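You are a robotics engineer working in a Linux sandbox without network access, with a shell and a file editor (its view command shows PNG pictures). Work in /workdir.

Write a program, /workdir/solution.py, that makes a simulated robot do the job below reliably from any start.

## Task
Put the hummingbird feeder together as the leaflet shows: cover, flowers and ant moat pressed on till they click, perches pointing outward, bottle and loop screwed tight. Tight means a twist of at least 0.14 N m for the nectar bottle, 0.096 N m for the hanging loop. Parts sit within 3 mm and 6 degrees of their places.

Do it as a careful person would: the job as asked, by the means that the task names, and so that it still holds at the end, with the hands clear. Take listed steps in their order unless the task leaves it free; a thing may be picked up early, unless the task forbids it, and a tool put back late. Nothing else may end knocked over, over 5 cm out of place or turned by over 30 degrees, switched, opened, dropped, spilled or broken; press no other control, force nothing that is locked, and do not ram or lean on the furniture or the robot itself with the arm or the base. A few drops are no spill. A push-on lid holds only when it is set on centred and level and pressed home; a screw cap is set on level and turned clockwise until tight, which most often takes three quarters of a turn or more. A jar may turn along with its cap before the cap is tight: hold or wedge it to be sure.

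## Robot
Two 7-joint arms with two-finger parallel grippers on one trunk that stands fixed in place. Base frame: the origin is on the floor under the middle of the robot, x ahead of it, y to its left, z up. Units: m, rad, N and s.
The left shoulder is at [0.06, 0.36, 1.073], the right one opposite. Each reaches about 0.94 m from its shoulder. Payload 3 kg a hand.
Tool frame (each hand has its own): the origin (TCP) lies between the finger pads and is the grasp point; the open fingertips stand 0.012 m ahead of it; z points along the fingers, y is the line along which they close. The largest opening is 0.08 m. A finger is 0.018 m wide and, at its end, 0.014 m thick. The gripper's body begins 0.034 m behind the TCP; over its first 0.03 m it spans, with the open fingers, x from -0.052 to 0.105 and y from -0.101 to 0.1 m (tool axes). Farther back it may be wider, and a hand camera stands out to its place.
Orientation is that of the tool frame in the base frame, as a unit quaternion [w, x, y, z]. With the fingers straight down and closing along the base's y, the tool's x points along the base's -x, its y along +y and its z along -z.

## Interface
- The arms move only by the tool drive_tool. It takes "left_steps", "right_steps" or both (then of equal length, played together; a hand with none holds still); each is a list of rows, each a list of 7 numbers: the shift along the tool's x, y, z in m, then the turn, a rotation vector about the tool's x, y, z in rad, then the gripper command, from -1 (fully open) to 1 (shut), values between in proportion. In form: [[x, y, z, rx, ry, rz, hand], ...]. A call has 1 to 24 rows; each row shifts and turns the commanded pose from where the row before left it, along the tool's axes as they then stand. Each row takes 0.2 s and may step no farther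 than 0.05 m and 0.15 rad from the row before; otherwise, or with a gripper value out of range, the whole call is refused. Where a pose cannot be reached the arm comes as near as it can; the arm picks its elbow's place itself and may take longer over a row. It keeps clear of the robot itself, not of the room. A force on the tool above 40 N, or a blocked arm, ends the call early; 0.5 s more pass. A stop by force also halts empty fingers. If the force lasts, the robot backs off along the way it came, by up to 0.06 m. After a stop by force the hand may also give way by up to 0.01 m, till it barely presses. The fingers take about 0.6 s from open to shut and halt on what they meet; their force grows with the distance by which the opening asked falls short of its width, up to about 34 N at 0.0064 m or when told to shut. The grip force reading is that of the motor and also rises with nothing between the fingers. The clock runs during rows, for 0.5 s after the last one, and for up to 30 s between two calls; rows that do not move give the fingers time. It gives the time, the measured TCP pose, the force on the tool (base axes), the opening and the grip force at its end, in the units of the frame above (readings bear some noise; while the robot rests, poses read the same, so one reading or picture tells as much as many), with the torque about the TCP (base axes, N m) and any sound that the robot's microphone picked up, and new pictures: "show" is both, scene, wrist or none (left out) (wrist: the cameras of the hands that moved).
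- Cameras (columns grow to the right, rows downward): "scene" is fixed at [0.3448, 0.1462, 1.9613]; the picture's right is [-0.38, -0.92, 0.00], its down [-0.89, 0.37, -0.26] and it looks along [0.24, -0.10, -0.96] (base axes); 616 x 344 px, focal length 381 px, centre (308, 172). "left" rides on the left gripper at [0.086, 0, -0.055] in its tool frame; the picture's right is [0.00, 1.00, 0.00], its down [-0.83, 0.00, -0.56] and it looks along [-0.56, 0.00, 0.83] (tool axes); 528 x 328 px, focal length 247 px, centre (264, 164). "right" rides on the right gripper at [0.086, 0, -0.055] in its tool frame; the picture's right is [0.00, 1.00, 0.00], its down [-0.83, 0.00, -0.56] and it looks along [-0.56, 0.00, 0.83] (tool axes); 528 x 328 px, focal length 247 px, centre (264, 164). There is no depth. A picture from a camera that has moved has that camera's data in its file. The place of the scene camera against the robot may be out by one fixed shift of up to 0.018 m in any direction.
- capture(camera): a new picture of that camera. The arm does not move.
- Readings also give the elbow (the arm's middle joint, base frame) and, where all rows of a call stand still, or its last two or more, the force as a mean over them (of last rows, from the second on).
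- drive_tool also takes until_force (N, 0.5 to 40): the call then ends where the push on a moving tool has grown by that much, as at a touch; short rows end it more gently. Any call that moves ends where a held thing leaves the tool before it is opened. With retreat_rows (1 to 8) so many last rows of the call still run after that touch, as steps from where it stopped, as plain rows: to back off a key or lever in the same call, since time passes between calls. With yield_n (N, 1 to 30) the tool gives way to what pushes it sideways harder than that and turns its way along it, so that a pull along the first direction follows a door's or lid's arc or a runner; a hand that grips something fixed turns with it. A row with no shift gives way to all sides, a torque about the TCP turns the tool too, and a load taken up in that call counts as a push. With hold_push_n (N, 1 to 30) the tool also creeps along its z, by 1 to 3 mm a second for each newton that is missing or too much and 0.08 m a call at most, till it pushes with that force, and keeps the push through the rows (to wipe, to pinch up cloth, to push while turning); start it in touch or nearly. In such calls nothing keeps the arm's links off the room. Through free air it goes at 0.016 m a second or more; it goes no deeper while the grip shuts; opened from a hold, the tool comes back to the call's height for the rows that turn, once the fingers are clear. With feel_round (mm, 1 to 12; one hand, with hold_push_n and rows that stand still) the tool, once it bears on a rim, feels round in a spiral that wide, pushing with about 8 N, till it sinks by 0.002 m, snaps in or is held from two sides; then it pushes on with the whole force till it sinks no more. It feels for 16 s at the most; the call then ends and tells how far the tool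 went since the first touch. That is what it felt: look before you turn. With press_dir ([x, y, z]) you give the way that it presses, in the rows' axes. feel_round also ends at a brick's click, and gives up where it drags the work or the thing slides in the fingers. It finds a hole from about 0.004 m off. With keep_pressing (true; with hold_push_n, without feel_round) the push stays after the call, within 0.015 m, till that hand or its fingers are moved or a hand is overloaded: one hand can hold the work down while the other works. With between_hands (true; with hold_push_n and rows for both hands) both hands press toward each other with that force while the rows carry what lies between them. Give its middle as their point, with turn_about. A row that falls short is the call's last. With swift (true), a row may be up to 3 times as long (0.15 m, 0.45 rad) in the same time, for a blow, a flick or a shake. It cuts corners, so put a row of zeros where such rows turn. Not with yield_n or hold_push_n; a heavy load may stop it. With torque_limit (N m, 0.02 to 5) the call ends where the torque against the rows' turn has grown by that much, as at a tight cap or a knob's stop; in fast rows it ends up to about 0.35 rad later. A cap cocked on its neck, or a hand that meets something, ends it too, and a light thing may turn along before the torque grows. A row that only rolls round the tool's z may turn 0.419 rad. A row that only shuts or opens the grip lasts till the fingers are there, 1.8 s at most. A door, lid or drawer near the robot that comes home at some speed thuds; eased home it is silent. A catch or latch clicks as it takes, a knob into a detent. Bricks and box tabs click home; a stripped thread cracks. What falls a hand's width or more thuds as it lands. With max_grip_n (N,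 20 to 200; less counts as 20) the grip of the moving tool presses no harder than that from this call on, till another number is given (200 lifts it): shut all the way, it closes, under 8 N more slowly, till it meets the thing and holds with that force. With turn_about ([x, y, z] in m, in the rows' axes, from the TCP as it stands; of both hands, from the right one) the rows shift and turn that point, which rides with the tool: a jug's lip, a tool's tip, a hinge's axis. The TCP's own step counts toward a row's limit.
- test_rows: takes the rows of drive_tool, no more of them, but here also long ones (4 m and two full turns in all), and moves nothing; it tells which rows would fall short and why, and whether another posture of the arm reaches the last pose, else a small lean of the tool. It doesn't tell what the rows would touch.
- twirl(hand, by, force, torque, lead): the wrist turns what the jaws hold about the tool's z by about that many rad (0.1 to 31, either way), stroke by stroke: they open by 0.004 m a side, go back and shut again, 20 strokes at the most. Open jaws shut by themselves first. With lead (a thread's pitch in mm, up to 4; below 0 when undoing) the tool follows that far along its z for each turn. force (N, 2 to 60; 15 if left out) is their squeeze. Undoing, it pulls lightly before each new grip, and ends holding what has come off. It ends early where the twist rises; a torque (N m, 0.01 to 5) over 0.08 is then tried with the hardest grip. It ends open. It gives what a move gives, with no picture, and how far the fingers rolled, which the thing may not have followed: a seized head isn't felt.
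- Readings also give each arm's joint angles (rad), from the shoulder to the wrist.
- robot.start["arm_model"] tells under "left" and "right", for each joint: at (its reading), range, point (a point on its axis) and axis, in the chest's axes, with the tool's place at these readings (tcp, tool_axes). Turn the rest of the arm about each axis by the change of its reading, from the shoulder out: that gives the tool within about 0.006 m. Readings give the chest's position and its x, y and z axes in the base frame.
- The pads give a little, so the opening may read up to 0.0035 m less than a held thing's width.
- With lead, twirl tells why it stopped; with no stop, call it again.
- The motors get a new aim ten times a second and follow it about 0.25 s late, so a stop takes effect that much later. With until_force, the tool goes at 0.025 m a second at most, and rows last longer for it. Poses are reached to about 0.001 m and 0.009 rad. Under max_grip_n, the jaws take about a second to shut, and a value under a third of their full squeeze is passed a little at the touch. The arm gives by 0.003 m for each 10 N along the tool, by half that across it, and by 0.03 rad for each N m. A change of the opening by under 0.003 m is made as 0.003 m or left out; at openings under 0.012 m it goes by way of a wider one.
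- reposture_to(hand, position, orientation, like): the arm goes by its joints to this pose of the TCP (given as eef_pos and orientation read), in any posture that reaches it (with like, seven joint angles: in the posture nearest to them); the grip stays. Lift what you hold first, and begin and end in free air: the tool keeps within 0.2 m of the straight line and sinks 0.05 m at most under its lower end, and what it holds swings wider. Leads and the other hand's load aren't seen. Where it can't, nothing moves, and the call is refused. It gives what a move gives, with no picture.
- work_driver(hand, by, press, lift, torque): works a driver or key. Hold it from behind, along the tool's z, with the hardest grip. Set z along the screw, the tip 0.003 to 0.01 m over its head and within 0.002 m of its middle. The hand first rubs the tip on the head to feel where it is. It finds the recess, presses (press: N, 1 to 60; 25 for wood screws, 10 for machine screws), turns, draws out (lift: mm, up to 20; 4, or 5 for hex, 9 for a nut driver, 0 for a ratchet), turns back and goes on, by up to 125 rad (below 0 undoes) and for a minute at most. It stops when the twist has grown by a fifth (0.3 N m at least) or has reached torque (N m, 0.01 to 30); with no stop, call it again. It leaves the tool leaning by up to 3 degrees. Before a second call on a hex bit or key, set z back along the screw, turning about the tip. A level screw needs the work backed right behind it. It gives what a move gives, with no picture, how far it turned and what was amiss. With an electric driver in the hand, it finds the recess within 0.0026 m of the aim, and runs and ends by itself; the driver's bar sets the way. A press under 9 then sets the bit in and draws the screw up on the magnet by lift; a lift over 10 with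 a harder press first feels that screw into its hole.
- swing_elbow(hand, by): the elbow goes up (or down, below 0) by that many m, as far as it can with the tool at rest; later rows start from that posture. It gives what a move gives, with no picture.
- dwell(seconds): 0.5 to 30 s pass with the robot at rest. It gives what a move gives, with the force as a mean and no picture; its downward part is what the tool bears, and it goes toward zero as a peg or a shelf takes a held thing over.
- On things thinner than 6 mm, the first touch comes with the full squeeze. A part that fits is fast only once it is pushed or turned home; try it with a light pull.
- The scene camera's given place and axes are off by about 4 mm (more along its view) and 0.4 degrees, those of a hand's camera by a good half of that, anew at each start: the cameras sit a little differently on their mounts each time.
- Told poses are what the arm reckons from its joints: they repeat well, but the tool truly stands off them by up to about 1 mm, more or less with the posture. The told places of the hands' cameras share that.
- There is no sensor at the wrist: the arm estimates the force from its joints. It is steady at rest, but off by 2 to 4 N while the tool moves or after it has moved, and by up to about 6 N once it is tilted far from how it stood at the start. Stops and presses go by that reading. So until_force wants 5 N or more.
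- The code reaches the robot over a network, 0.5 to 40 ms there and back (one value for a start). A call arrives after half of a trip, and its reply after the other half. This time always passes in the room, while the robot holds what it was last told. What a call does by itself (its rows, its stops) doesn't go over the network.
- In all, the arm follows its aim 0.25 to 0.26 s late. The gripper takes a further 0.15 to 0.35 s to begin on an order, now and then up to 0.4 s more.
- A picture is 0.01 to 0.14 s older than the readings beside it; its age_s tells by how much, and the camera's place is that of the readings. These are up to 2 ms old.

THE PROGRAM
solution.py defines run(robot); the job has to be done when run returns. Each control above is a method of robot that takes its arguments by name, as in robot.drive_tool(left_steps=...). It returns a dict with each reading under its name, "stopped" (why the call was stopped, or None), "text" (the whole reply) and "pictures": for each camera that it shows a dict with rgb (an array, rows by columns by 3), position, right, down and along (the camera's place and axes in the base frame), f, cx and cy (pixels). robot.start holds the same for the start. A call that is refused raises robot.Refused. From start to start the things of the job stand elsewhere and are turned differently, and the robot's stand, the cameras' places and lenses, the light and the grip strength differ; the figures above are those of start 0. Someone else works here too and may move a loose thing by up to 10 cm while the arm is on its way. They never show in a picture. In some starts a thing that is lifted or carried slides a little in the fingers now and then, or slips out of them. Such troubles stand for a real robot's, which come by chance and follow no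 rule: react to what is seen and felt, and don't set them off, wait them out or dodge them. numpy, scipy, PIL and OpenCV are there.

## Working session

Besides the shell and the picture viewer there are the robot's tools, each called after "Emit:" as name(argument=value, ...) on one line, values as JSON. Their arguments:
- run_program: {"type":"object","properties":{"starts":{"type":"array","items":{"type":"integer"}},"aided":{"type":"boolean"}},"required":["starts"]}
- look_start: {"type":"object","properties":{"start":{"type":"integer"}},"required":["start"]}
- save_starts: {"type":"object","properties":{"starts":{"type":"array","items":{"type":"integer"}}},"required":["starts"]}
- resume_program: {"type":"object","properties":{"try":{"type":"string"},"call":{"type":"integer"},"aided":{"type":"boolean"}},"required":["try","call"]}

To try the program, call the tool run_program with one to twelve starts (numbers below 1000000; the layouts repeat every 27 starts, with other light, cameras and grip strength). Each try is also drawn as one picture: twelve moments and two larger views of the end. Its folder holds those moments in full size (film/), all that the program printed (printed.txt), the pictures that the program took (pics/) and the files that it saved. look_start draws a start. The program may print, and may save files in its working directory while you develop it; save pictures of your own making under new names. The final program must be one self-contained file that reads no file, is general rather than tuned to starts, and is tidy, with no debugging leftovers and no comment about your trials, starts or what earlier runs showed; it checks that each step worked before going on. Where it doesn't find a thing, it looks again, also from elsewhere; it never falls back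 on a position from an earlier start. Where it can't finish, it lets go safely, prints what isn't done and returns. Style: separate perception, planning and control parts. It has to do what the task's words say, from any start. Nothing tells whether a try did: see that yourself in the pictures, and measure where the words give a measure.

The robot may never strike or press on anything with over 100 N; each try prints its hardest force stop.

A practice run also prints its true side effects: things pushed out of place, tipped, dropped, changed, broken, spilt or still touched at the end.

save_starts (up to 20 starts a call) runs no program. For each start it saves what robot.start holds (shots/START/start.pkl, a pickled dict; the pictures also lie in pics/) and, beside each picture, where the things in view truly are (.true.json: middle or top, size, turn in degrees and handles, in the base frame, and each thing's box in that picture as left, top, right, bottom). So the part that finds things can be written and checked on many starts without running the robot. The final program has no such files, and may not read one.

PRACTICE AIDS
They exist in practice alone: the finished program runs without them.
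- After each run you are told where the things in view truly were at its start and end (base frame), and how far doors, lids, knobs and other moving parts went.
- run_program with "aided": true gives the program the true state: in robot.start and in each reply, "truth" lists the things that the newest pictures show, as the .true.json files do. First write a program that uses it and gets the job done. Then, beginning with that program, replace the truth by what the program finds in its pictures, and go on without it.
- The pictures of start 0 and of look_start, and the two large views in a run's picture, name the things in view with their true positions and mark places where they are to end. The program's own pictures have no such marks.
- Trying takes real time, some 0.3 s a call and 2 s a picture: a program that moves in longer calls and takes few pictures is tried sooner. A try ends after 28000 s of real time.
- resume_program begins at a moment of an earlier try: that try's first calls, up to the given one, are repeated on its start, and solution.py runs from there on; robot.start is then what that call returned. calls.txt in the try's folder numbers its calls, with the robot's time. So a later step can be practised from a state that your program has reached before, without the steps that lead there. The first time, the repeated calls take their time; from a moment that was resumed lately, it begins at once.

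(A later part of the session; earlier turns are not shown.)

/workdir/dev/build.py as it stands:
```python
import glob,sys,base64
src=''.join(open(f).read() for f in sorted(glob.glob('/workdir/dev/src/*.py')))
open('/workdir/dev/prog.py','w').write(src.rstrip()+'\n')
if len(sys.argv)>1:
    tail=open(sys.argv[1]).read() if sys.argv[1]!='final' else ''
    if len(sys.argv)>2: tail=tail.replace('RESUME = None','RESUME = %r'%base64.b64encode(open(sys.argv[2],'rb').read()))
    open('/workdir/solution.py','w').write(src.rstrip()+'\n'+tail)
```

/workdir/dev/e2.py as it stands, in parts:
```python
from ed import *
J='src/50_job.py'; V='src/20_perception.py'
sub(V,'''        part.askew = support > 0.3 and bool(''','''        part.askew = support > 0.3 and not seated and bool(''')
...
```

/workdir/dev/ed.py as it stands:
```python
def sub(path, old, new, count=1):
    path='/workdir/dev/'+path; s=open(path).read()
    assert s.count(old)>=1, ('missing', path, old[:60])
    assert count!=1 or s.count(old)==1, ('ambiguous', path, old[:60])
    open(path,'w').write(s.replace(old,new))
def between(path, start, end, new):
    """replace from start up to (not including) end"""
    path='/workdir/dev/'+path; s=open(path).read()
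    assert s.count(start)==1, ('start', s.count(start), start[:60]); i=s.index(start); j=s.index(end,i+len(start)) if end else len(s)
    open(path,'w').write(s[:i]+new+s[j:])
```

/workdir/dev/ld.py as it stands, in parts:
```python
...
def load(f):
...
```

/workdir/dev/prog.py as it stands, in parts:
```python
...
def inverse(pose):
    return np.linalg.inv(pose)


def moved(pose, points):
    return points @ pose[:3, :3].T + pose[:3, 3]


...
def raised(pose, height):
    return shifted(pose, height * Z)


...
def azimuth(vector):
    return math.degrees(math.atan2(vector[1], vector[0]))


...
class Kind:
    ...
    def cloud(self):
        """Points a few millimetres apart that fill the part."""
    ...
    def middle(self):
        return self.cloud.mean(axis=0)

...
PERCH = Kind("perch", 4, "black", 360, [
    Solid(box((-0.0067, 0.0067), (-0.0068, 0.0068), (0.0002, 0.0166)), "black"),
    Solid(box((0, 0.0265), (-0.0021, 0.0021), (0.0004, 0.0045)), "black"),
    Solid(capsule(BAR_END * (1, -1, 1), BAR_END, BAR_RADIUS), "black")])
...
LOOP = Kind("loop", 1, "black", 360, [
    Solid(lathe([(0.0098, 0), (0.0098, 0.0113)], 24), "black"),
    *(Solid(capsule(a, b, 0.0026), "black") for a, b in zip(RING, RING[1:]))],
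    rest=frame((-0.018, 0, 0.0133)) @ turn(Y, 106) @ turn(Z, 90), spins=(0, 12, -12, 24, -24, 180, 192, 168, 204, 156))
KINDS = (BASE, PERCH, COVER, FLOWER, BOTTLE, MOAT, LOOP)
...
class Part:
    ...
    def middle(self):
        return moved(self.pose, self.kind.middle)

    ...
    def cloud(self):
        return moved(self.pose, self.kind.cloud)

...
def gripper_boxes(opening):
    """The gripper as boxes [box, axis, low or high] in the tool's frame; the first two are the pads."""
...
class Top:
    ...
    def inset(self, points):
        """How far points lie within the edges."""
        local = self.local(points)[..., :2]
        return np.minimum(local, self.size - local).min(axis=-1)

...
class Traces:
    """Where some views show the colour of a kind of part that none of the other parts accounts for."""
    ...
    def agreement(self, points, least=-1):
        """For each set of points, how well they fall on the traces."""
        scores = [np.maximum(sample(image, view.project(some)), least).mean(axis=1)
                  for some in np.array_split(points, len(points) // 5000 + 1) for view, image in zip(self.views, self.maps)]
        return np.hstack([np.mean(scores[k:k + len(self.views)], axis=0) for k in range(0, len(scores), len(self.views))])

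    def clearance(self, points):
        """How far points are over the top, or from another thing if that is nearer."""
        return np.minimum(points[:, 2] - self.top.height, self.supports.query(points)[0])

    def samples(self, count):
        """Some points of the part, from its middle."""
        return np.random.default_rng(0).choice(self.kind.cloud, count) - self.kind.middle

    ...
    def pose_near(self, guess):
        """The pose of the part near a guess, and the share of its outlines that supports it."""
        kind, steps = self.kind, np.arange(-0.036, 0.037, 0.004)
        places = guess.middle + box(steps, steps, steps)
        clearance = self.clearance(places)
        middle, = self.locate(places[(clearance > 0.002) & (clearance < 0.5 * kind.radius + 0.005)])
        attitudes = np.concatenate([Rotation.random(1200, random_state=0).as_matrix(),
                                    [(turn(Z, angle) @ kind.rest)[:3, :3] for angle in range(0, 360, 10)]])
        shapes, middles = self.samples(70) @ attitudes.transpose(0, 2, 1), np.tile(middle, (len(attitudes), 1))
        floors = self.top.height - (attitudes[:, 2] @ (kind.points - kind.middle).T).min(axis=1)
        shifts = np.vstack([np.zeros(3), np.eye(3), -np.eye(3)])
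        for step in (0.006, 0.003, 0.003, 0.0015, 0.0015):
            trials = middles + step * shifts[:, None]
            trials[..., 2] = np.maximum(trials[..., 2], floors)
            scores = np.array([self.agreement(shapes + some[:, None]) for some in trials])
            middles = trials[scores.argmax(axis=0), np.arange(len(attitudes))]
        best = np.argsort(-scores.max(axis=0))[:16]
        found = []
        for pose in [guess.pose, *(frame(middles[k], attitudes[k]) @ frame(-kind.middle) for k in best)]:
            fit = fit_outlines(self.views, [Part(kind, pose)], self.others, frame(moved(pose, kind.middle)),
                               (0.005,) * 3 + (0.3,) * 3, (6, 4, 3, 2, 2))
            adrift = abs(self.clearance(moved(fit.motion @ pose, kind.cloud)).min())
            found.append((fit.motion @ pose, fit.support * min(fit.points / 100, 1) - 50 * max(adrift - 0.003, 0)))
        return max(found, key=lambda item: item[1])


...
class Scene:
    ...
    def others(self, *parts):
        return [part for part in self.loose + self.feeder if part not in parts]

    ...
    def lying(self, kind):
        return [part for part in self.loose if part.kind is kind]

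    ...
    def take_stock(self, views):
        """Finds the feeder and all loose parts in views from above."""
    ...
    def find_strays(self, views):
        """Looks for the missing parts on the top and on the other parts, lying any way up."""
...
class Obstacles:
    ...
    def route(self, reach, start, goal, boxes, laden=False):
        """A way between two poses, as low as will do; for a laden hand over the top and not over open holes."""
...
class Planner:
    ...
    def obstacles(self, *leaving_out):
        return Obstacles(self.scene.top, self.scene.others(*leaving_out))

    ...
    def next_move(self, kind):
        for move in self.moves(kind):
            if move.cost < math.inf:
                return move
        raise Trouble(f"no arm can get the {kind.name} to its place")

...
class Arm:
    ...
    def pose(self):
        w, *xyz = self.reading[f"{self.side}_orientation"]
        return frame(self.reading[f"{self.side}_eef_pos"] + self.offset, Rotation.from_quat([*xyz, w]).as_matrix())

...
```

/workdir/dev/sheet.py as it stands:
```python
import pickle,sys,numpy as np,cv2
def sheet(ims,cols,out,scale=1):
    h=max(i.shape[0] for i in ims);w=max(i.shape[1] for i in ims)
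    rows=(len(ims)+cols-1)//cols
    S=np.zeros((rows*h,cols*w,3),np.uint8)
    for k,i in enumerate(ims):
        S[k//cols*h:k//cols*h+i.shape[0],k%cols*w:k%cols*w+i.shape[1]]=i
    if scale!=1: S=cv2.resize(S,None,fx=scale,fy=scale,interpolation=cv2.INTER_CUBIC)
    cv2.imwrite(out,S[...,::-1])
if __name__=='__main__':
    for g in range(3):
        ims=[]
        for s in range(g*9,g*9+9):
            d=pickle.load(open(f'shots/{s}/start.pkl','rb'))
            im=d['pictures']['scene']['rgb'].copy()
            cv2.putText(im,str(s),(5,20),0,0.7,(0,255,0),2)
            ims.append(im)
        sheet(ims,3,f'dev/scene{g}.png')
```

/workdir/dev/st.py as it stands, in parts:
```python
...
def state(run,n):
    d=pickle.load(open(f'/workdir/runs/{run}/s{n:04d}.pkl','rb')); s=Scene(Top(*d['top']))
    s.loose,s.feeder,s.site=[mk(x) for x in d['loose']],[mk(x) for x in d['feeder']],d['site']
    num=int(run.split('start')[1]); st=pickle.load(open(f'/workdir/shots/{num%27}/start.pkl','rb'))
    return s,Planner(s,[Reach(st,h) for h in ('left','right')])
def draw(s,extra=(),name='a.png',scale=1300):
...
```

```bash
cd /workdir/dev; python build.py >/dev/null; cat > r6.py <<'EOF'
import sys
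from st import *
run,n=sys.argv[1],int(sys.argv[2])
s,pl=state(run,n)
kind=[k for k in KINDS if s.lying(k)][0]
m=pl.next_move(kind)
part=m.part
print(kind.name,m.reach.side,part.middle.round(3),'inset',s.top.inset(part.middle).round(3),'top',s.top.pose[:3,3].round(3),s.top.size.round(3))
start=raised(part.pose@m.grasp.pose,0.02); goal=raised(m.goal@m.grasp.pose,Planner.HOVER)
points = moved(inverse(m.grasp.pose), part.kind.points)
boxes=np.r_[gripper_boxes(m.grasp.width),[np.c_[points.min(axis=0), points.max(axis=0)]]]
ob=pl.obstacles(part)
path=ob.route(m.reach,start,goal,boxes,True)
ex=[]
for p in [start]+path:
    print(p[:3,3].round(3),'h %.3f'%(p[2,3]-s.top.height),'inset %.3f'%s.top.inset(p[:3,3]),'z',p[:3,2].round(2))
    ex.append(Part(kind,p@inverse(m.grasp.pose)))
draw(s,ex)
EOF
OMP_NUM_THREADS=1 python r6.py 044_start78 489
```

```text
loop right [ 0.565 -0.384  0.895] inset 0.055 top [ 0.51  -0.522  0.886] [0.417 0.9  ]
[ 0.566 -0.377  0.922] h 0.036 inset 0.055 z [-0.    0.34 -0.94]
[ 0.57  -0.366  0.93 ] h 0.044 inset 0.060 z [-0.02  0.38 -0.93]
[ 0.575 -0.355  0.938] h 0.052 inset 0.064 z [-0.04  0.41 -0.91]
[ 0.579 -0.344  0.945] h 0.059 inset 0.069 z [-0.06  0.44 -0.89]
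[ 0.583 -0.333  0.953] h 0.067 inset 0.073 z [-0.08  0.48 -0.87]
[ 0.587 -0.322  0.961] h 0.075 inset 0.076 z [-0.1   0.51 -0.85]
[ 0.59  -0.31   0.969] h 0.083 inset 0.080 z [-0.13  0.55 -0.83]
[ 0.593 -0.299  0.976] h 0.090 inset 0.083 z [-0.16  0.58 -0.8 ]
[ 0.596 -0.287  0.984] h 0.098 inset 0.086 z [-0.19  0.61 -0.77]
[ 0.599 -0.275  0.992] h 0.106 inset 0.089 z [-0.22  0.64 -0.74]
[ 0.602 -0.263  1.   ] h 0.114 inset 0.091 z [-0.25  0.67 -0.7 ]
[ 0.604 -0.25   1.007] h 0.121 inset 0.093 z [-0.28  0.69 -0.66]
[ 0.606 -0.238  1.015] h 0.129 inset 0.095 z [-0.32  0.71 -0.62]
[ 0.607 -0.225  1.023] h 0.137 inset 0.097 z [-0.35  0.73 -0.58]
[ 0.609 -0.213  1.03 ] h 0.144 inset 0.098 z [-0.38  0.75 -0.54]
[ 0.61  -0.2    1.038] h 0.152 inset 0.099 z [-0.41  0.76 -0.5 ]
[ 0.61  -0.187  1.046] h 0.160 inset 0.100 z [-0.45  0.77 -0.45]
[ 0.611 -0.174  1.054] h 0.168 inset 0.100 z [-0.48  0.78 -0.41]
[ 0.611 -0.161  1.061] h 0.175 inset 0.100 z [-0.51  0.78 -0.36]
[ 0.611 -0.148  1.069] h 0.183 inset 0.100 z [-0.54  0.78 -0.32]
[ 0.61  -0.134  1.077] h 0.191 inset 0.100 z [-0.56  0.78 -0.27]
[ 0.609 -0.121  1.085] h 0.199 inset 0.099 z [-0.59  0.77 -0.23]
[ 0.608 -0.108  1.092] h 0.206 inset 0.098 z [-0.62  0.77 -0.19]
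[ 0.607 -0.094  1.1  ] h 0.214 inset 0.096 z [-0.64  0.76 -0.15]
[ 0.605 -0.081  1.108] h 0.222 inset 0.094 z [-0.66  0.74 -0.11]
[ 0.603 -0.067  1.116] h 0.230 inset 0.092 z [-0.68  0.73 -0.07]
```

View /workdir/dev/a.png

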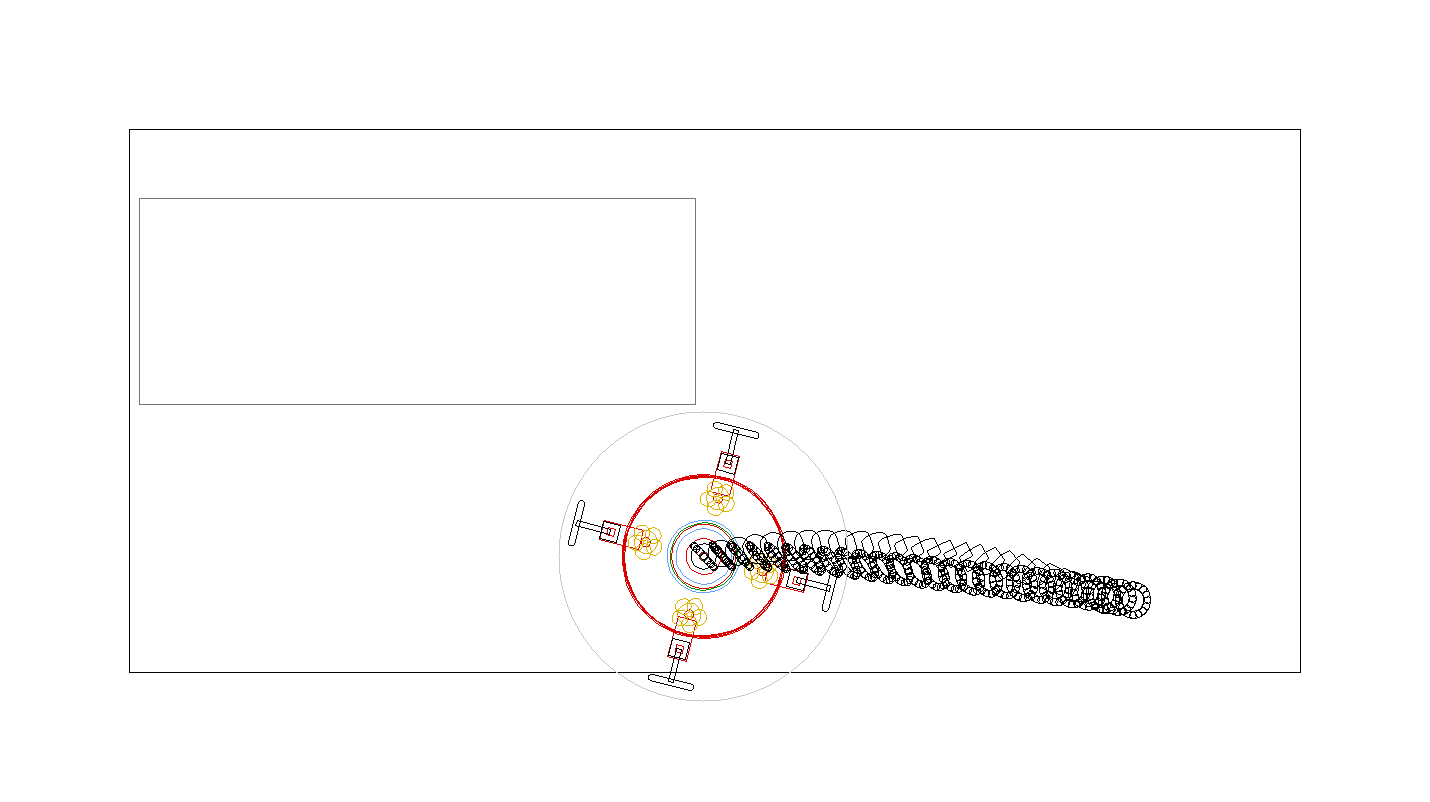

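```bash
cd /workdir/dev; cat ld.py | head -50; ls /workdir/runs/*/d*_inspect.pkl | wc -l; ls /workdir/runs/04[0-9]*/d*_inspect.pkl | wc -l; grep -h "inspect " /workdir/runs/04[34]*/log.txt | grep -v "!" | cut -c1-200
```

```text
import sys,glob,pickle,time; sys.path.insert(0,'/workdir/dev')
from prog import *
from sheet import sheet
K={k.name+'#'*i:k for k in KINDS for i in range(6)}
def mk(o):
    p=Part(K[o[0]],o[1])
    if len(o)>2: p.doubtful,p.askew=o[2:4]
    return p
def load(f):
    objs,truth=pickle.load(open(f,'rb')); out=[]; scene=None
    for o in objs:
        if isinstance(o,tuple) and o[0]=='scene':
            scene=Scene(Top(*o[1])); scene.loose=[mk(x) for x in o[2]]; scene.feeder=[mk(x) for x in o[3]]; scene.site=o[4]; o=scene
        elif isinstance(o,tuple) and o[0]=='view':
            v=View(cv2.imdecode(o[7],1),o[2],o[3]+0.5,o[4],o[5]); v.white=o[6]; o=v
        elif isinstance(o,tuple) and o[0]=='part':
            o=next(p for p in scene.loose+scene.feeder if p.kind is K[o[1]] and np.allclose(p.pose,o[2]))
        out.append(o)
    return out,truth
def overlay(v,parts,scale=2):
    im=cv2.resize(v.rgb,None,fx=scale,fy=scale,interpolation=cv2.INTER_CUBIC); im=(255*(im/255.)**0.75).astype(np.uint8)
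    for p in parts:
        solids=p.solids()
        for col in {s.colour for s in solids if s.sharp}:
            try: _,px,_=outline(v,[s for s in solids if s.colour==col])
            except Exception: continue
            for q in (px*scale+(scale-1)/2).round().astype(int)[::2]:
                if 0<=q[0]<im.shape[1] and 0<=q[1]<im.shape[0]: im[q[1],q[0]]=(0,255,255)
    return im
if __name__=='__main__':
    run=sys.argv[1]; ims=[]; scale=2 if len(sys.argv)<5 else 1
    for n in sys.argv[2:]:
        for f in sorted(glob.glob(f'/workdir/runs/{run}/d{int(n):04d}_*.pkl'))[-1:]:
            o,t=load(f); ims+=[overlay(v,o[0].feeder+o[0].loose,scale) for v in o if isinstance(v,View)]
    sheet(ims,1 if scale==2 and len(ims)<3 else 2,'/workdir/dev/a.png',1 if len(ims)<7 else 0.5 if scale==2 else 1)
132
126
[175]  inspect perch 4 askew False fitted False [0.619 0.382 0.892] lean 0 err [-0.7 -1.5  1.3] yaw 0.2 tilt 0/0 0.93/516 0.93/516 0.19/522
[251]  inspect perch 4 askew False fitted False [0.586 0.148 0.892] lean 0 err [-0.9 -1.7  1.3] yaw 0.6 tilt 0/0 0.22/502 0.59/526 0.94/518
[69]  inspect cover 4 askew False fitted False [ 0.702 -0.27   0.894] lean 0 err [-1.1  0.7  2. ] yaw -21.1 tilt 0/0 0.90/1045 0.90/1045 0.90/1045
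[105]  inspect moat 6 askew False fitted False [ 0.771 -0.062  0.897] lean 0 err [-0.3  1.1  1.5] yaw 0.3 tilt 0/0 0.58/848 0.58/848 0.58/848
[39]  inspect loop 3 askew False fitted False [ 0.946 -0.262  0.895] lean 0 err [ 0.3 -1.7  0.9] yaw -1.0 tilt 106/106 0.80/464 0.82/471 0.80/463
[213]  inspect perch 4 askew False fitted False [ 0.639 -0.167  0.892] lean 0 err [ 0.4 -1.3  1.3] yaw 0.2 tilt 0/0 0.65/495 0.64/495 0.94/505
[72]  inspect cover 4 askew False fitted False [ 0.529 -0.075  0.892] lean 0 err [-0.  -0.8  0. ] yaw 2.8 tilt 0/0 1.00/1049 1.00/1046 1.00/1046
[221]  inspect perch 4 askew False fitted False [0.615 0.309 0.89 ] lean 0 err [-0.  -0.8 -6.7] yaw 0.6 tilt 0/0 0.25/417 0.19/501 0.53/521
[300]  inspect perch 4 askew False fitted False [ 0.59  -0.055  0.89 ] lean 0 err [-0.6 -0.6 -6.7] yaw 0.1 tilt 0/0 0.25/423 0.73/530 0.30/508
[383]  inspect perch 4 askew True fitted True [ 0.698 -0.136  0.896] lean 0 err [-0.7 -0.3 -0.7] yaw 0.2 tilt 0/0 0.61/512 0.84/522 0.84/522
[344]  inspect flower 6 askew False fitted False [ 0.834 -0.197  0.891] lean 0 err [ 0.5  0.3 -2.8] yaw 0.8 tilt 0/0 0.31/366 0.40/344 0.39/347
[417]  inspect bottle 4 askew False fitted False [ 0.649 -0.147  0.91 ] lean 0 err [-0.3  1.6 -2.3] yaw -90.7 tilt 90/90 0.14/1267 0.15/1280 0.12/1295
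[72]  inspect perch 4 askew True fitted False [ 0.616 -0.221  0.902] lean 90 err [0.1 1.5 4. ] yaw 0.3 tilt 90/90 0.44/429 0.16/435 0.20/501
[115]  inspect perch 4 askew True fitted False [ 0.625 -0.25   0.898] lean 152 err [-0.4  1.2  4.2] yaw -0.3 tilt 152/151 0.65/516 0.29/414 0.64/517
[141]  inspect perch 4 askew True fitted False [ 0.635 -0.247  0.898] lean 151 err [-0.3  1.   4.3] yaw 0.2 tilt 151/151 0.24/446 0.37/431 0.29/465
[167]  inspect perch 4 askew True fitted False [ 0.634 -0.241  0.897] lean 152 err [0.3 1.4 3.9] yaw 0.1 tilt 152/151 0.25/443 0.58/537 0.92/532
[193]  inspect perch 4 askew True fitted False [ 0.63  -0.241  0.898] lean 152 err [0.1 1.9 4.2] yaw 0.4 tilt 152/151 0.29/458 0.93/531 0.43/457
[219]  inspect perch 4 askew True fitted False [ 0.634 -0.238  0.898] lean 152 err [-0.4  1.7  4. ] yaw 1.0 tilt 152/151 0.92/529 0.31/474 0.92/529
[245]  inspect perch 4 askew True fitted False [ 0.636 -0.24   0.897] lean 152 err [-0.1  1.7  3.7] yaw 0.3 tilt 152/151 0.90/531 0.47/534 0.57/537
[272]  inspect perch 4 askew True fitted False [ 0.636 -0.244  0.898] lean 152 err [0.4 0.9 3.9] yaw 0.5 tilt 152/151 0.44/534 0.92/529 0.35/470
[299]  inspect perch 4 askew True fitted False [ 0.634 -0.237  0.897] lean 152 err [0.4 1.9 3.6] yaw 0.4 tilt 152/151 0.26/447 0.92/527 0.27/460
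[326]  inspect perch 4 askew False fitted False [ 0.593 -0.287  0.896] lean 0 err [0.6 0.8 5.3] yaw 0.7 tilt 0/0 0.32/428 0.36/450 0.37/498
[936]  inspect perch 6 askew False fitted False [ 0.746 -0.01   0.896] lean 0 err [0.  0.8 5.3] yaw 0.4 tilt 0/0 0.94/582 0.94/582 0.45/604
[960]  inspect perch 6 askew False fitted False [ 0.747 -0.07   0.896] lean 0 err [-0.2  1.   5.3] yaw -0.5 tilt 0/0 0.97/684 0.64/683 0.64/685
[211]  inspect perch 4 askew True fitted False [ 0.663 -0.036  0.896] lean 0 err [0.7 0.6 1.2] yaw 0.6 tilt 0/0 0.23/459 0.22/468 0.89/506
[242]  inspect perch 4 askew False fitted False [0.673 0.197 0.892] lean 0 err [ 0.6 -0.6  1.3] yaw 0.2 tilt 0/0 0.14/517 0.84/513 0.62/506
[349]  inspect bottle 4 askew False fitted False [ 0.784 -0.403  0.918] lean 0 err [-0.3 -1.3  4.7] yaw -89.6 tilt 90/90 0.55/1174 0.21/1172 0.23/1162
[305]  inspect flower 4 askew False fitted False [0.629 0.245 0.891] lean 0 err [ 0.5  0.2 -2.8] yaw -0.9 tilt 0/0 0.34/270 0.41/270 0.41/267
[434]  inspect bottle 4 askew False fitted False [ 0.708 -0.264  0.91 ] lean 0 err [-1.   0.3 -3.3] yaw 90.0 tilt 90/90 0.21/1338 0.14/1300 0.37/1294
[131]  inspect perch 4 askew False fitted False [0.679 0.339 0.894] lean 0 err [ 0.4 -0.6  3.3] yaw 0.4 tilt 0/0 0.64/492 0.53/483 0.26/431
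[73]  inspect perch 5 askew False fitted False [ 0.844 -0.145  0.892] lean 0 err [ 0.8 -1.1  1.3] yaw -0.0 tilt 0/0 0.97/521 0.97/521 0.18/500
[143]  inspect perch 4 askew False fitted False [ 0.769 -0.141  0.892] lean 0 err [ 0.1 -0.7  1.3] yaw 0.3 tilt 0/0 0.66/515 0.32/442 0.66/515
[332]  inspect flower 4 askew True fitted False [0.671 0.126 0.897] lean 74 err [-0.8  0.1  0.4] yaw -7.3 tilt 74/73 0.91/275 0.30/274 0.92/275
[359]  inspect flower 4 askew True fitted False [0.638 0.205 0.899] lean 64 err [-0.6 -2.3  5.6] yaw 29.5 tilt 64/0 0.33/278 0.32/280 0.43/277
[398]  inspect flower 4 askew False fitted False [0.639 0.196 0.895] lean 0 err [ 0.  -0.3  1.2] yaw -0.2 tilt 0/0 0.34/287 0.45/279 0.38/275
[503]  inspect flower 4 askew False fitted False [0.642 0.206 0.895] lean 0 err [-0.5 -0.1  1.2] yaw -0.3 tilt 0/0 0.38/281 0.38/278 0.38/277
[186]  inspect loop 3 askew False fitted False [ 0.937 -0.181  0.893] lean 0 err [-0.7 -0.6 -1.1] yaw -1.7 tilt 106/102 0.38/239 0.71/296 0.50/291
[207]  inspect loop 4 askew False fitted False [ 0.88  -0.194  0.893] lean 0 err [-0.6  0.7 -1.1] yaw -2.4 tilt 106/102 0.22/568 0.27/609 0.71/615
[72]  inspect base 4 askew False fitted False [ 0.56  -0.357  0.897] lean 0 err [ 0.6 -0.7  0.9] yaw 0.6 tilt 0/0 0.51/1350 0.16/1183 0.53/1363
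[153]  inspect perch 4 askew False fitted False [ 0.561 -0.038  0.892] lean 0 err [ 0.3 -0.7  1.3] yaw -0.1 tilt 0/0 0.15/524 0.67/522 0.23/512
[216]  inspect perch 4 askew False fitted False [ 0.625 -0.218  0.892] lean 0 err [-0.2 -0.   1.3] yaw 0.7 tilt 0/0 0.81/512 0.24/433 0.23/422
[660]  inspect loop 4 askew False fitted False [ 0.743 -0.276  0.895] lean 0 err [-0.4  0.3  0.9] yaw 3.2 tilt 106/102 0.75/681 0.21/675 0.73/671
[256]  inspect perch 4 askew False fitted False [ 0.707 -0.264  0.892] lean 0 err [ 0.8 -0.3  1.3] yaw -0.0 tilt 0/0 0.59/495 0.50/460 0.37/441
[171]  inspect perch 4 askew False fitted False [0.634 0.269 0.888] lean 0 err [-1.   0.8 -2.7] yaw 0.3 tilt 0/0 0.99/506 0.68/496 0.99/506
[341]  inspect flower 4 askew True fitted False [0.636 0.16  0.9  ] lean 74 err [-0.3 -0.5  3.4] yaw 13.8 tilt 74/73 0.37/286 0.28/282 0.84/290
[369]  inspect flower 4 askew False fitted False [ 0.704 -0.241  0.897] lean 0 err [0.7 0.  3.2] yaw 0.1 tilt 0/0 0.39/290 0.42/289 0.30/282
[594]  inspect loop 4 askew False fitted False [ 0.623 -0.263  0.897] lean 0 err [ 0.7 -0.4  2.9] yaw 2.5 tilt 106/102 0.93/697 0.93/697 0.93/697
[286]  inspect flower 4 askew False fitted False [0.645 0.14  0.895] lean 0 err [0.9 0.1 1.2] yaw 0.3 tilt 0/0 0.40/281 0.38/283 0.36/287
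[549]  inspect loop 4 askew True fitted False [ 0.594 -0.132  0.903] lean 66 err [141.8 641.6 895.9] yaw -2.2 tilt 83/106 0.40/119 0.42/158 0.33/131
[569]  inspect loop 4 askew True fitted False [ 0.6   -0.133  0.903] lean 84 err [146.  639.3 898.9] yaw 111.1 tilt 36/106 0.43/223 0.39/274 0.39/223
[588]  inspect loop 4 askew True fitted False [ 0.602 -0.133  0.904] lean 41 err [149.7 640.4 895.5] yaw 25.4 tilt 92/106 0.31/220 0.38/186 0.37/185
[608]  inspect loop 4 askew True fitted False [ 0.601 -0.132  0.9  ] lean 75 err [145.6 638.5 896. ] yaw 110.3 tilt 32/106 0.41/186 0.50/203 0.35/285
[627]  inspect loop 4 askew True fitted False [ 0.597 -0.132  0.9  ] lean 72 err [137.4 635.9 893.6] yaw -107.9 tilt 69/106 0.39/270 0.29/254 0.47/204
[648]  inspect loop 4 askew True fitted False [ 0.61  -0.129  0.896] lean 42 err [157.5 644.7 887.5] yaw 11.9 tilt 93/106 0.51/312 0.40/275 0.36/181
[698]  inspect loop 4 askew True fitted False [ 0.6   -0.128  0.902] lean 82 err [144.3 643.2 898.6] yaw 114.1 tilt 24/106 0.55/180 0.39/151 0.40/205
[719]  inspect loop 4 askew True fitted False [ 0.603 -0.13   0.9  ] lean 67 err [150.1 643.3 893.3] yaw 27.3 tilt 69/106 0.50/304 0.39/212 0.42/219
[753]  inspect loop 4 askew True fitted False [ 0.627 -0.182  0.909] lean 58 err [168.6 586.9 897.2] yaw -134.7 tilt 141/106 0.29/463 0.24/467 0.30/460
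[809]  inspect loop 4 askew True fitted False [ 0.622 -0.162  0.902] lean 59 err [170.  610.5 895. ] yaw -10.7 tilt 81/106 0.34/125 0.33/199 0.39/147
[830]  inspect loop 4 askew True fitted False [ 0.637 -0.161  0.901] lean 46 err [184.2 612.7 891.2] yaw 11.1 tilt 110/106 0.36/169 0.31/182 0.45/134
[853]  inspect loop 4 askew True fitted False [ 0.622 -0.171  0.896] lean 68 err [163.2 596.8 889.3] yaw -97.1 tilt 79/106 0.32/215 0.37/271 0.37/249
[873]  inspect loop 4 askew True fitted False [ 0.629 -0.163  0.896] lean 55 err [167.4 610.5 888.4] yaw 149.5 tilt 81/106 0.48/201 0.27/190 0.38/263
[922]  inspect loop 4 askew True fitted False [ 0.55  -0.084  0.899] lean 56 err [ 88.4 688.5 889.5] yaw -171.9 tilt 112/106 0.41/94 0.41/125 0.49/109
[950]  inspect loop 4 askew True fitted False [ 0.599 -0.305  0.896] lean 55 err [138.9 470.4 889.3] yaw 144.5 tilt 76/106 0.30/568 0.40/563 0.31/561
[999]  inspect loop 4 askew True fitted False [ 0.599 -0.305  0.896] lean 56 err [138.6 470.5 888.6] yaw 112.7 tilt 79/106 0.33/562 0.30/579 0.33/684
[1050]  inspect loop 4 askew True fitted False [ 0.599 -0.305  0.897] lean 54 err [138.6 471.  889.8] yaw 145.5 tilt 77/106 0.37/543 0.33/571 0.35/566
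[1099]  inspect loop 4 askew True fitted False [ 0.599 -0.305  0.896] lean 56 err [139.  470.3 888.9] yaw 144.7 tilt 77/106 0.34/577 0.36/556 0.29/558
[1148]  inspect loop 4 askew True fitted False [ 0.599 -0.305  0.896] lean 55 err [138.8 470.5 889.2] yaw 145.3 tilt 77/106 0.37/542 0.32/584 0.31/512
[1197]  inspect loop 4 askew True fitted False [ 0.599 -0.304  0.897] lean 55 err [138.4 471.  889.8] yaw 146.7 tilt 77/106 0.35/536 0.30/513 0.37/555
[1249]  inspect loop 4 askew True fitted False [ 0.599 -0.305  0.896] lean 56 err [138.6 470.7 888.8] yaw 113.2 tilt 79/106 0.39/544 0.30/522 0.26/600
[1299]  inspect loop 4 askew True fitted False [ 0.599 -0.305  0.896] lean 55 err [138.8 470.9 889.4] yaw 145.1 tilt 77/106 0.35/562 0.35/540 0.29/521
[1348]  inspect loop 4 askew True fitted False [ 0.598 -0.305  0.896] lean 57 err [138.5 470.4 888.9] yaw 144.4 tilt 79/106 0.35/546 0.30/566 0.27/538
```

```bash
cd /workdir/dev; cat > q1.py <<'EOF'
import sys
from ld import *
fs=sorted(glob.glob('/workdir/runs/04[0-9]*/d*_inspect.pkl'))
k,n=int(sys.argv[1]),int(sys.argv[2])
for f in fs[k::n]:
    try: o,truth=load(f)
    except Exception as e: print(f,'ERR',e); continue
    s,part,views=o[0],o[1],o[2:]
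    if len(views)<2: print(f,'views',len(views)); continue
    tr=Traces(views,part.kind,s.others(part),s.top)
    pose,sup=tr.pose_near(part)
    pts=moved(pose,tr.samples(200)+part.kind.middle)
    ag=tr.agreement(pts[None])[0]
    c=moved(pose,(part.kind.points.min(0)+part.kind.points.max(0))/2)
    T=[t for t in truth if part.kind.name in t['name']]
    e=min([np.linalg.norm((c-t['centre'])[:2]) for t in T],default=-1e-3)
    print(f.split('runs/')[1][:-12],part.kind.name,'sup %.2f agree %.2f err %.0f'%(sup,ag,e*1e3),flush=True)
EOF
export OMP_NUM_THREADS=1; (timeout 560 python q1.py 0 2 > q1a.txt 2>&1 &  timeout 560 python q1.py 1 2 > q1b.txt 2>&1; wait); cat q1a.txt q1b.txt | sort -k2,2 -k4,4n | awk '{printf "%s | ", $0; if (NR%2==0) print ""}'
```

```text
041_start20/d0160 base sup 0.83 agree 0.74 err 1 | 042_start4/d0077 base sup 0.88 agree 0.71 err 2 | 
041_start17/d0074 base sup 0.89 agree 0.77 err 0 | 044_start73/d0072 base sup 0.91 agree 0.68 err 1 | 
042_start26/d0103 base sup 0.94 agree 0.83 err 1 | 043_start40/d0417 bottle sup 0.40 agree 0.20 err 2 | 
042_start1/d0403 bottle sup 0.41 agree 0.12 err 0 | 041_start14/d0420 bottle sup 0.42 agree 0.42 err 1 | 
044_start55/d0434 bottle sup 0.42 agree 0.55 err 1 | 042_start11/d0417 bottle sup 0.50 agree 0.52 err 2 | 
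042_start6/d0420 bottle sup 0.53 agree 0.59 err 2 | 043_start45/d0349 bottle sup 0.56 agree 0.81 err 1 | 
043_start31/d0069 cover sup 0.90 agree 0.79 err 1 | 042_start6/d0239 cover sup 0.95 agree 0.80 err 2 | 
041_start5/d0213 cover sup 0.98 agree 0.73 err 1 | 042_start9/d0070 cover sup 1.00 agree 0.73 err 1 | 
043_start39/d0072 cover sup 1.00 agree 0.77 err 1 | 041_start5/d0376 flower sup 0.31 agree 0.51 err 3 | 
044_start64/d0359 flower sup 0.45 agree 0.82 err 2 | 041_start5/d0531 flower sup 0.79 agree 0.75 err 0 | 
043_start40/d0344 flower sup 0.85 agree 0.75 err 1 | 044_start76/d0341 flower sup 0.89 agree 0.76 err 1 | 
041_start25/d0307 flower sup 0.91 agree 0.41 err 1 | 041_start5/d0415 flower sup 0.91 agree 0.76 err -1 | 
044_start64/d0332 flower sup 0.92 agree 0.81 err 1 | 041_start17/d0346 flower sup 0.93 agree 0.75 err 2 | 
041_start19/d0450 flower sup 0.93 agree 0.67 err 1 | 041_start19/d0477 flower sup 0.93 agree 0.76 err 1 | 
041_start19/d0508 flower sup 0.93 agree 0.79 err 1 | 041_start5/d0498 flower sup 0.93 agree 0.76 err -1 | 
041_start5/d0572 flower sup 0.93 agree 0.81 err 2 | 044_start55/d0305 flower sup 0.93 agree 0.79 err 1 | 
044_start64/d0503 flower sup 0.93 agree 0.84 err 0 | 041_start17/d0428 flower sup 0.94 agree 0.83 err 2 | 
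044_start64/d0398 flower sup 0.95 agree 0.83 err 0 | 044_start78/d0286 flower sup 0.95 agree 0.88 err 1 | 
044_start76/d0369 flower sup 0.96 agree 0.86 err 1 | 041_start5/d0458 flower sup 1.00 agree 0.76 err 0 | 
041_start17/d0727 loop sup 0.21 agree -0.27 err 31 | 041_start17/d0706 loop sup 0.31 agree 0.58 err 11 | 
044_start78/d0753 loop sup 0.37 agree 0.66 err 611 | 044_start78/d0999 loop sup 0.38 agree 0.61 err 491 | 
044_start78/d0853 loop sup 0.39 agree 0.33 err 619 | 044_start78/d1348 loop sup 0.39 agree 0.66 err 490 | 
044_start78/d1050 loop sup 0.40 agree 0.63 err 491 | 044_start78/d1099 loop sup 0.40 agree 0.67 err 490 | 
044_start78/d1148 loop sup 0.40 agree 0.65 err 491 | 044_start78/d1249 loop sup 0.40 agree 0.61 err 491 | 
044_start78/d1299 loop sup 0.40 agree 0.64 err 491 | 044_start78/d0588 loop sup 0.41 agree 0.38 err 658 | 
044_start78/d0950 loop sup 0.41 agree 0.64 err 491 | 044_start78/d1197 loop sup 0.41 agree 0.61 err 491 | 
044_start78/d0569 loop sup 0.43 agree 0.42 err 656 | 044_start78/d0922 loop sup 0.45 agree -0.01 err 694 | 
044_start78/d0608 loop sup 0.46 agree 0.38 err 655 | 044_start78/d0873 loop sup 0.49 agree 0.32 err 633 | 
044_start78/d0648 loop sup 0.51 agree 0.48 err 664 | 044_start78/d0627 loop sup 0.55 agree 0.18 err 651 | 
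044_start78/d0698 loop sup 0.55 agree -0.02 err 659 | 044_start78/d0719 loop sup 0.56 agree 0.45 err 661 | 
044_start78/d0549 loop sup 0.58 agree 0.20 err 657 | 044_start78/d0830 loop sup 0.59 agree 0.38 err 640 | 
044_start78/d0809 loop sup 0.63 agree 0.15 err 634 | 042_start17/d0040 loop sup 0.64 agree 0.59 err 1 | 
044_start71/d0186 loop sup 0.72 agree 0.59 err 1 | 044_start71/d0207 loop sup 0.72 agree 0.98 err 1 | 
042_start17/d0103 loop sup 0.75 agree 0.97 err 1 | 044_start73/d0660 loop sup 0.75 agree 0.99 err 0 | 
041_start17/d0682 loop sup 0.76 agree 0.98 err 1 | 042_start17/d0149 loop sup 0.76 agree 0.98 err 0 | 
042_start17/d0060 loop sup 0.78 agree 0.97 err 1 | 042_start17/d0174 loop sup 0.78 agree 0.99 err 1 | 
042_start5/d0043 loop sup 0.79 agree 0.99 err 1 | 041_start17/d0756 loop sup 0.80 agree 0.97 err 1 | 
042_start11/d0044 loop sup 0.82 agree 0.99 err 1 | 043_start32/d0039 loop sup 0.82 agree 0.98 err 2 | 
041_start17/d0657 loop sup 0.83 agree 0.96 err 1 | 042_start6/d0680 loop sup 0.83 agree 0.57 err 2 | 
041_start19/d0743 loop sup 0.86 agree 0.98 err 1 | 042_start6/d0639 loop sup 0.89 agree 1.00 err 1 | 
042_start5/d0578 loop sup 0.90 agree 1.00 err 2 | 042_start6/d0596 loop sup 0.92 agree 0.99 err 0 | 
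044_start76/d0594 loop sup 0.94 agree 1.00 err 1 | 043_start31/d0105 moat sup 0.59 agree 0.67 err 1 | 
041_start5/d0203 perch sup 0.40 agree 0.75 err 3 | 041_start19/d0302 perch sup 0.46 agree 0.80 err 1 | 
043_start39/d0221 perch sup 0.66 agree 0.94 err 1 | 041_start19/d0176 perch sup 0.74 agree 0.99 err 1 | 
043_start39/d0300 perch sup 0.74 agree 0.91 err 1 | 041_start19/d0134 perch sup 0.76 agree 0.98 err 1 | 
041_start19/d0205 perch sup 0.77 agree 0.97 err 1 | 042_start4/d0374 perch sup 0.78 agree 0.68 err 2 | 
044_start73/d0216 perch sup 0.81 agree 0.95 err 0 | 043_start39/d0383 perch sup 0.84 agree 0.95 err 1 | 
043_start43/d0242 perch sup 0.84 agree 0.97 err 1 | 043_start42/d0115 perch sup 0.87 agree 0.97 err 1 | 
044_start74/d0256 perch sup 0.87 agree 0.96 err 1 | 043_start43/d0211 perch sup 0.89 agree 0.74 err 1 | 
043_start42/d0072 perch sup 0.90 agree 0.97 err 1 | 044_start61/d0131 perch sup 0.90 agree 0.98 err 1 | 
043_start42/d0245 perch sup 0.91 agree 0.97 err 2 | 043_start42/d0167 perch sup 0.92 agree 0.97 err 1 | 
043_start42/d0219 perch sup 0.92 agree 0.97 err 2 | 043_start42/d0272 perch sup 0.92 agree 0.96 err 1 | 
043_start42/d0299 perch sup 0.92 agree 0.97 err 2 | 043_start2/d0175 perch sup 0.93 agree 0.98 err 2 | 
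043_start42/d0141 perch sup 0.93 agree 0.96 err 1 | 043_start42/d0193 perch sup 0.93 agree 0.96 err 2 | 
043_start2/d0251 perch sup 0.94 agree 0.97 err 2 | 043_start32/d0213 perch sup 0.94 agree 0.98 err 1 | 
043_start42/d0326 perch sup 0.94 agree 0.97 err 1 | 044_start64/d0143 perch sup 0.94 agree 0.98 err 1 | 
041_start10/d0208 perch sup 0.95 agree 1.00 err 1 | 041_start21/d0138 perch sup 0.95 agree 0.97 err 0 | 
041_start24/d0066 perch sup 0.95 agree 0.99 err 0 | 042_start17/d0312 perch sup 0.95 agree 0.99 err 0 | 
042_start2/d2598 perch sup 0.95 agree 0.98 err 2 | 043_start42/d0936 perch sup 0.95 agree 0.87 err 1 | 
041_start19/d0236 perch sup 0.96 agree 1.00 err 1 | 042_start17/d0231 perch sup 0.96 agree 0.99 err 1 | 
044_start73/d0153 perch sup 0.96 agree 0.95 err 1 | 041_start10/d0271 perch sup 0.97 agree 0.96 err 0 | 
043_start42/d0960 perch sup 0.97 agree 0.97 err 1 | 044_start64/d0073 perch sup 0.97 agree 0.99 err 1 | 
044_start75/d0171 perch sup 0.99 agree 1.00 err 1 | /workdir/runs/042_start5/d0677_inspect.pkl views 1 | 
```

```bash
cd /workdir/dev; grep " strays\|find_strays" /workdir/runs/04[0-9]*/log.txt | sed 's#/workdir/runs/##' | cut -c1-150 | grep -v "044_start78" ; grep -c strays /workdir/runs/044_start78/log.txt
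```

```text
043_start39/log.txt:[212]  strays per[0.615 0.309 0.895]
043_start39/log.txt:[375]  strays per[ 0.698 -0.136  0.896]
043_start43/log.txt:[203]  strays per[ 0.663 -0.037  0.897]
12
```

```bash
cd /workdir/dev; cat > e10.py <<'EOF'
from ed import *
p='src/20_perception.py'
sub(p,'''        """The pose of the part near a guess, and the share of its outlines that supports it."""
''','''        """The pose of the part near a guess, and the evidence for it."""
''')
sub(p,'''            adrift = abs(self.clearance(moved(fit.motion @ pose, kind.cloud)).min())
            found.append((fit.motion @ pose, fit.support * min(fit.points / 100, 1) - 50 * max(adrift - 0.003, 0)))
''','''            cloud = moved(fit.motion @ pose, kind.cloud)
            doubt = 50 * max(abs(self.clearance(cloud).min()) - 0.003, 0)
            if kind.colour == "black":      # shadows have outlines too, but they do not fill them
                doubt += max(0.75 - self.agreement(cloud[None])[0], 0)
            found.append((fit.motion @ pose, fit.support * min(fit.points / 100, 1) - doubt))
''')
EOF
python e10.py; python build.py >/dev/null; cat > q2.py <<'EOF'
import sys
from ld import *
import prog
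cases=[('043_start39',212,None),('043_start39',375,None),('043_start43',203,None),('044_start78',540,None)]
for r in ('044_start55','044_start61','044_start64','044_start73','044_start74','044_start75','044_start76','044_start79'):
    f=sorted(glob.glob(f'/workdir/runs/{r}/d*_stock.pkl'))[-1]; n=int(f.split('/d')[-1][:4])
    cases+=[(r,n,LOOP),(r,n,PERCH)]
k,n=int(sys.argv[1]),int(sys.argv[2])
pn=Traces.pose_near
log=[]
def pose_near(self,g):
    r=pn(self,g); log.append('%.2f'%r[1]); return r
Traces.pose_near=pose_near
for run,call,drop in cases[k::n]:
    o,truth=load(f'/workdir/runs/{run}/d{call:04d}_stock.pkl'); s,views=o[0],o[1:]
    s.take_stock(views); old=None
    if drop:
        if not s.lying(drop): continue
        old=s.lying(drop)[0]; s.loose.remove(old)
    log.clear(); t=time.time()
    try: s.find_strays(views); p=s.loose[-1]; res=f'{p.kind.name} {p.middle.round(3)} was {old.middle.round(3) if old else None}'
    except Trouble as e: res=str(e)
    print(run,call,res,log,'%.0fs'%(time.time()-t),flush=True)
EOF
export OMP_NUM_THREADS=1; (timeout 560 python q2.py 0 2 > q1a.txt 2>&1 &  timeout 560 python q2.py 1 2 > q1b.txt 2>&1; wait); cat q1a.txt q1b.txt
```

```text
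043_start39 212 perch [0.615 0.309 0.895] was None ['0.73', '-0.00', '-0.47', '-0.82', '-0.28', '-0.44'] 5s
043_start43 203 perch [ 0.663 -0.037  0.897] was None ['0.89', '-0.42', '-0.27', '-0.13', '-0.60', '-0.62'] 7s
044_start55 426 loop [ 0.686 -0.392  0.891] was [ 0.683 -0.39   0.891] ['0.76', '-0.40', '0.17', '-0.39', '-0.11', '-0.07'] 9s
044_start61 121 loop [ 0.797 -0.268  0.898] was [ 0.798 -0.269  0.897] ['0.89', '-0.08', '-0.46', '-0.41', '-0.30', '-0.33'] 9s
044_start64 494 loop [ 0.671 -0.219  0.896] was [ 0.672 -0.219  0.895] ['0.98', '-0.22', '-0.53', '-0.19', '-0.43', '-0.22'] 8s
044_start73 651 loop [ 0.744 -0.276  0.895] was [ 0.744 -0.275  0.895] ['0.78', '-0.17', '-0.41', '-0.34'] 5s
044_start74 248 loop [ 0.7   -0.38   0.895] was [ 0.7   -0.379  0.895] ['0.98', '-0.14', '-0.32', '-0.34', '-0.06', '-0.34'] 9s
044_start75 162 loop [ 0.794 -0.325  0.891] was [ 0.793 -0.326  0.891] ['0.98', '-0.11', '-0.60', '-0.16', '-0.40', '-0.27'] 9s
044_start79 17 loop [ 0.65  -0.304  0.892] was [ 0.649 -0.307  0.895] ['0.96', '-0.30', '-0.46', '-0.43', '-0.32', '-0.77'] 10s
043_start39 375 perch [ 0.698 -0.136  0.896] was None ['0.87', '-0.22', '-0.50', '-0.75', '-0.59', '-0.46'] 6s
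044_start78 540 a loop is not in sight ['-0.05', '-0.34', '-0.15', '-0.57', '-0.39', '-0.32'] 11s
044_start61 121 perch [0.673 0.041 0.896] was [0.673 0.041 0.894] ['0.99', '-0.20', '-0.67', '-0.33', '-0.34'] 5s
044_start74 248 perch [ 0.708 -0.263  0.892] was [ 0.708 -0.263  0.892] ['0.98', '-0.08', '-0.23', '-0.34'] 4s
044_start75 162 perch [0.681 0.115 0.888] was [0.682 0.115 0.888] ['0.89', '-0.23', '-0.01', '-0.21', '-0.53', '-0.67'] 6s
044_start79 17 perch [0.658 0.224 0.889] was [0.657 0.223 0.892] ['1.00', '-0.17', '-0.38', '-0.59'] 5s
```

```bash
cd /workdir/dev; head -30 /workdir/runs/044_start71/log.txt | cut -c1-220; cat > q3.py <<'EOF'
import sys
from ld import *
run=sys.argv[1]
for f in sorted(glob.glob(f'/workdir/runs/{run}/d*_stock.pkl'))[:9]:
    o,truth=load(f); s,views=o[0],o[1:]
    print(f[-15:],len(views),s.top.pose[:3,3].round(3),'yaw %.1f'%azimuth(s.top.pose[:3,0]),s.top.size.round(3),s.top.leaflet.round(2).tolist())
EOF
python q3.py 044_start71
```

```text
[17]  stock top 0.884 per[0.71 0.14] per[0.66 0.26] per[0.65 0.32] flo[0.65 0.08] flo[0.79 0.05] flo[0.69 0.2 ] flo[0.76 0.25] 
[35]  stock top 0.884 per[0.71 0.14] per[0.66 0.26] per[0.65 0.32] flo[0.65 0.08] flo[0.69 0.2 ] flo[0.79 0.05] flo[0.76 0.25] 
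[35]   ! advance not in sight: base, perch, cover, bottle, moat, loop 
[35] SETBACK not in sight: base, perch, cover, bottle, moat, loop
[40]    call swing_elbow left [ 0.1 -0.6 -0.2  2.4 -0.1  1.3 -0. ]
[57]  stock top 0.884 per[0.71 0.14] per[0.66 0.26] per[0.65 0.32] flo[0.65 0.08] flo[0.69 0.2 ] flo[0.79 0.05] flo[0.76 0.25] 
[59]    call swing_elbow left [ 0.1 -0.6 -0.2  2.4 -0.1  1.3 -0. ]
[70]    call swing_elbow right [ 0.3 -0.7 -0.3  2.4 -0.2  1.4  0.1]
[78]  stock top 0.884 per[0.71 0.14] per[0.66 0.26] per[0.65 0.32] flo[0.65 0.08] flo[0.79 0.05] flo[0.69 0.2 ] flo[0.76 0.25] 
[92]    call swing_elbow right [ 0.3 -0.7 -0.3  2.4 -0.2  1.4  0.1]
[100]  stock top 0.884 per[0.71 0.14] per[0.66 0.26] per[0.65 0.32] flo[0.65 0.08] flo[0.79 0.05] flo[0.69 0.2 ] flo[0.76 0.25] 
[102]    call swing_elbow left [ 0.2 -0.7 -0.3  2.4 -0.2  1.4  0. ]
[112]    call swing_elbow right [ 0.3 -0.7 -0.3  2.4 -0.2  1.4  0.1]
[120]  stock top 0.884 per[0.71 0.14] per[0.66 0.26] per[0.65 0.32] flo[0.65 0.08] flo[0.69 0.2 ] flo[0.79 0.05] flo[0.76 0.25] 
[125]    call swing_elbow left [ 0.3 -0.6 -0.3  2.4 -0.2  1.4  0. ]
[135]    call swing_elbow right [-0.1 -0.6 -0.1  2.4 -0.   1.3 -0.1]
[143]  stock top 0.884 per[0.71 0.14] per[0.66 0.26] per[0.65 0.32] flo[0.65 0.08] flo[0.79 0.05] flo[0.69 0.2 ] flo[0.76 0.25] 
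[145]    call swing_elbow left [ 0.3 -0.7 -0.3  2.4 -0.2  1.4  0.1]
[162]  stock top 0.884 bas[ 0.74 -0.37] per[ 0.67 -0.21] per[0.71 0.14] per[0.66 0.26] per[0.65 0.32] cov[ 0.72 -0.08] flo[0.65 0.08] flo[0.79 0.05] flo[0.69 0.2 ] flo[0.76 0.25] bot[ 0.79 -0.56] moa[ 0.66 -0.53] loo[ 0.
[178]  measure base err [ 0.4 -2.8 -1.1] yaw 0.4 tilt 0/0 0.42/357
[178]  calib right True [ 0.3 -1.5  1.1] [ 2.2  3.3 -0.5] top 0.8856 0.89/2710
[186]  inspect loop 3 askew False fitted False [ 0.937 -0.181  0.893] lean 0 err [-0.7 -0.6 -1.1] yaw -1.7 tilt 106/102 0.38/239 0.71/296 0.50/291
[186] MOVE right loop lay cost 2.6 [ 0.937 -0.181] -> [ 0.876 -0.183] pitch 30 t458
[189]  measure loop err [-0.9  0.2 -1.1] yaw -4.3 tilt 106/102 0.27/194 0.30/189 0.30/195
[194]   press 6 -0.6 False
[194]   slide from [ 0.9401 -0.2372  0.9032] True
[195]   slid to [ 0.8827 -0.251   0.9028] [6.5, -0.7, 8.0]
[207]  inspect loop 4 askew False fitted False [ 0.88  -0.194  0.893] lean 0 err [-0.6  0.7 -1.1] yaw -2.4 tilt 106/102 0.22/568 0.27/609 0.71/615
[207] MOVE right loop lay cost 3.7 [ 0.88  -0.194] -> [ 0.767 -0.225] pitch 46 t504
[211]  measure loop err [-0.6  0.4 -1.1] yaw -3.1 tilt 106/102 0.23/195 0.24/192 0.24/189
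d0017_stock.pkl 8 [ 0.613 -0.015  0.884] yaw 0.3 [0.423 0.345] [[0.82, -0.12, 0.88], [0.82, 0.31, 0.88], [0.97, 0.31, 1.15], [0.98, -0.12, 1.15]]
d0035_stock.pkl 16 [ 0.613 -0.015  0.884] yaw 0.4 [0.423 0.345] [[0.82, -0.12, 0.88], [0.82, 0.3, 0.88], [0.97, 0.3, 1.15], [0.98, -0.12, 1.15]]
d0057_stock.pkl 8 [ 0.612 -0.016  0.884] yaw 1.0 [0.429 0.345] [[0.82, -0.12, 0.88], [0.82, 0.3, 0.88], [0.98, 0.3, 1.15], [0.98, -0.12, 1.15]]
d0078_stock.pkl 16 [ 0.613 -0.015  0.884] yaw 0.3 [0.423 0.345] [[0.82, 0.31, 0.88], [0.82, -0.12, 0.88], [0.98, -0.12, 1.15], [0.98, 0.31, 1.15]]
d0100_stock.pkl 8 [ 0.614 -0.015  0.884] yaw 0.1 [0.423 0.345] [[0.82, 0.3, 0.88], [0.82, -0.12, 0.88], [0.98, -0.12, 1.15], [0.98, 0.31, 1.15]]
d0120_stock.pkl 16 [ 0.615 -0.014  0.884] yaw 0.2 [0.42  0.345] [[0.82, -0.12, 0.88], [0.82, 0.3, 0.88], [0.98, 0.3, 1.15], [0.98, -0.12, 1.15]]
d0143_stock.pkl 8 [ 0.615 -0.015  0.884] yaw 0.4 [0.42  0.345] [[0.82, -0.12, 0.88], [0.82, 0.31, 0.88], [0.98, 0.31, 1.15], [0.98, -0.12, 1.15]]
d0162_stock.pkl 16 [ 0.617 -0.576  0.884] yaw 0.2 [0.423 0.909] [[0.82, -0.12, 0.88], [0.82, 0.31, 0.88], [0.98, 0.31, 1.15], [0.98, -0.12, 1.15]]
```

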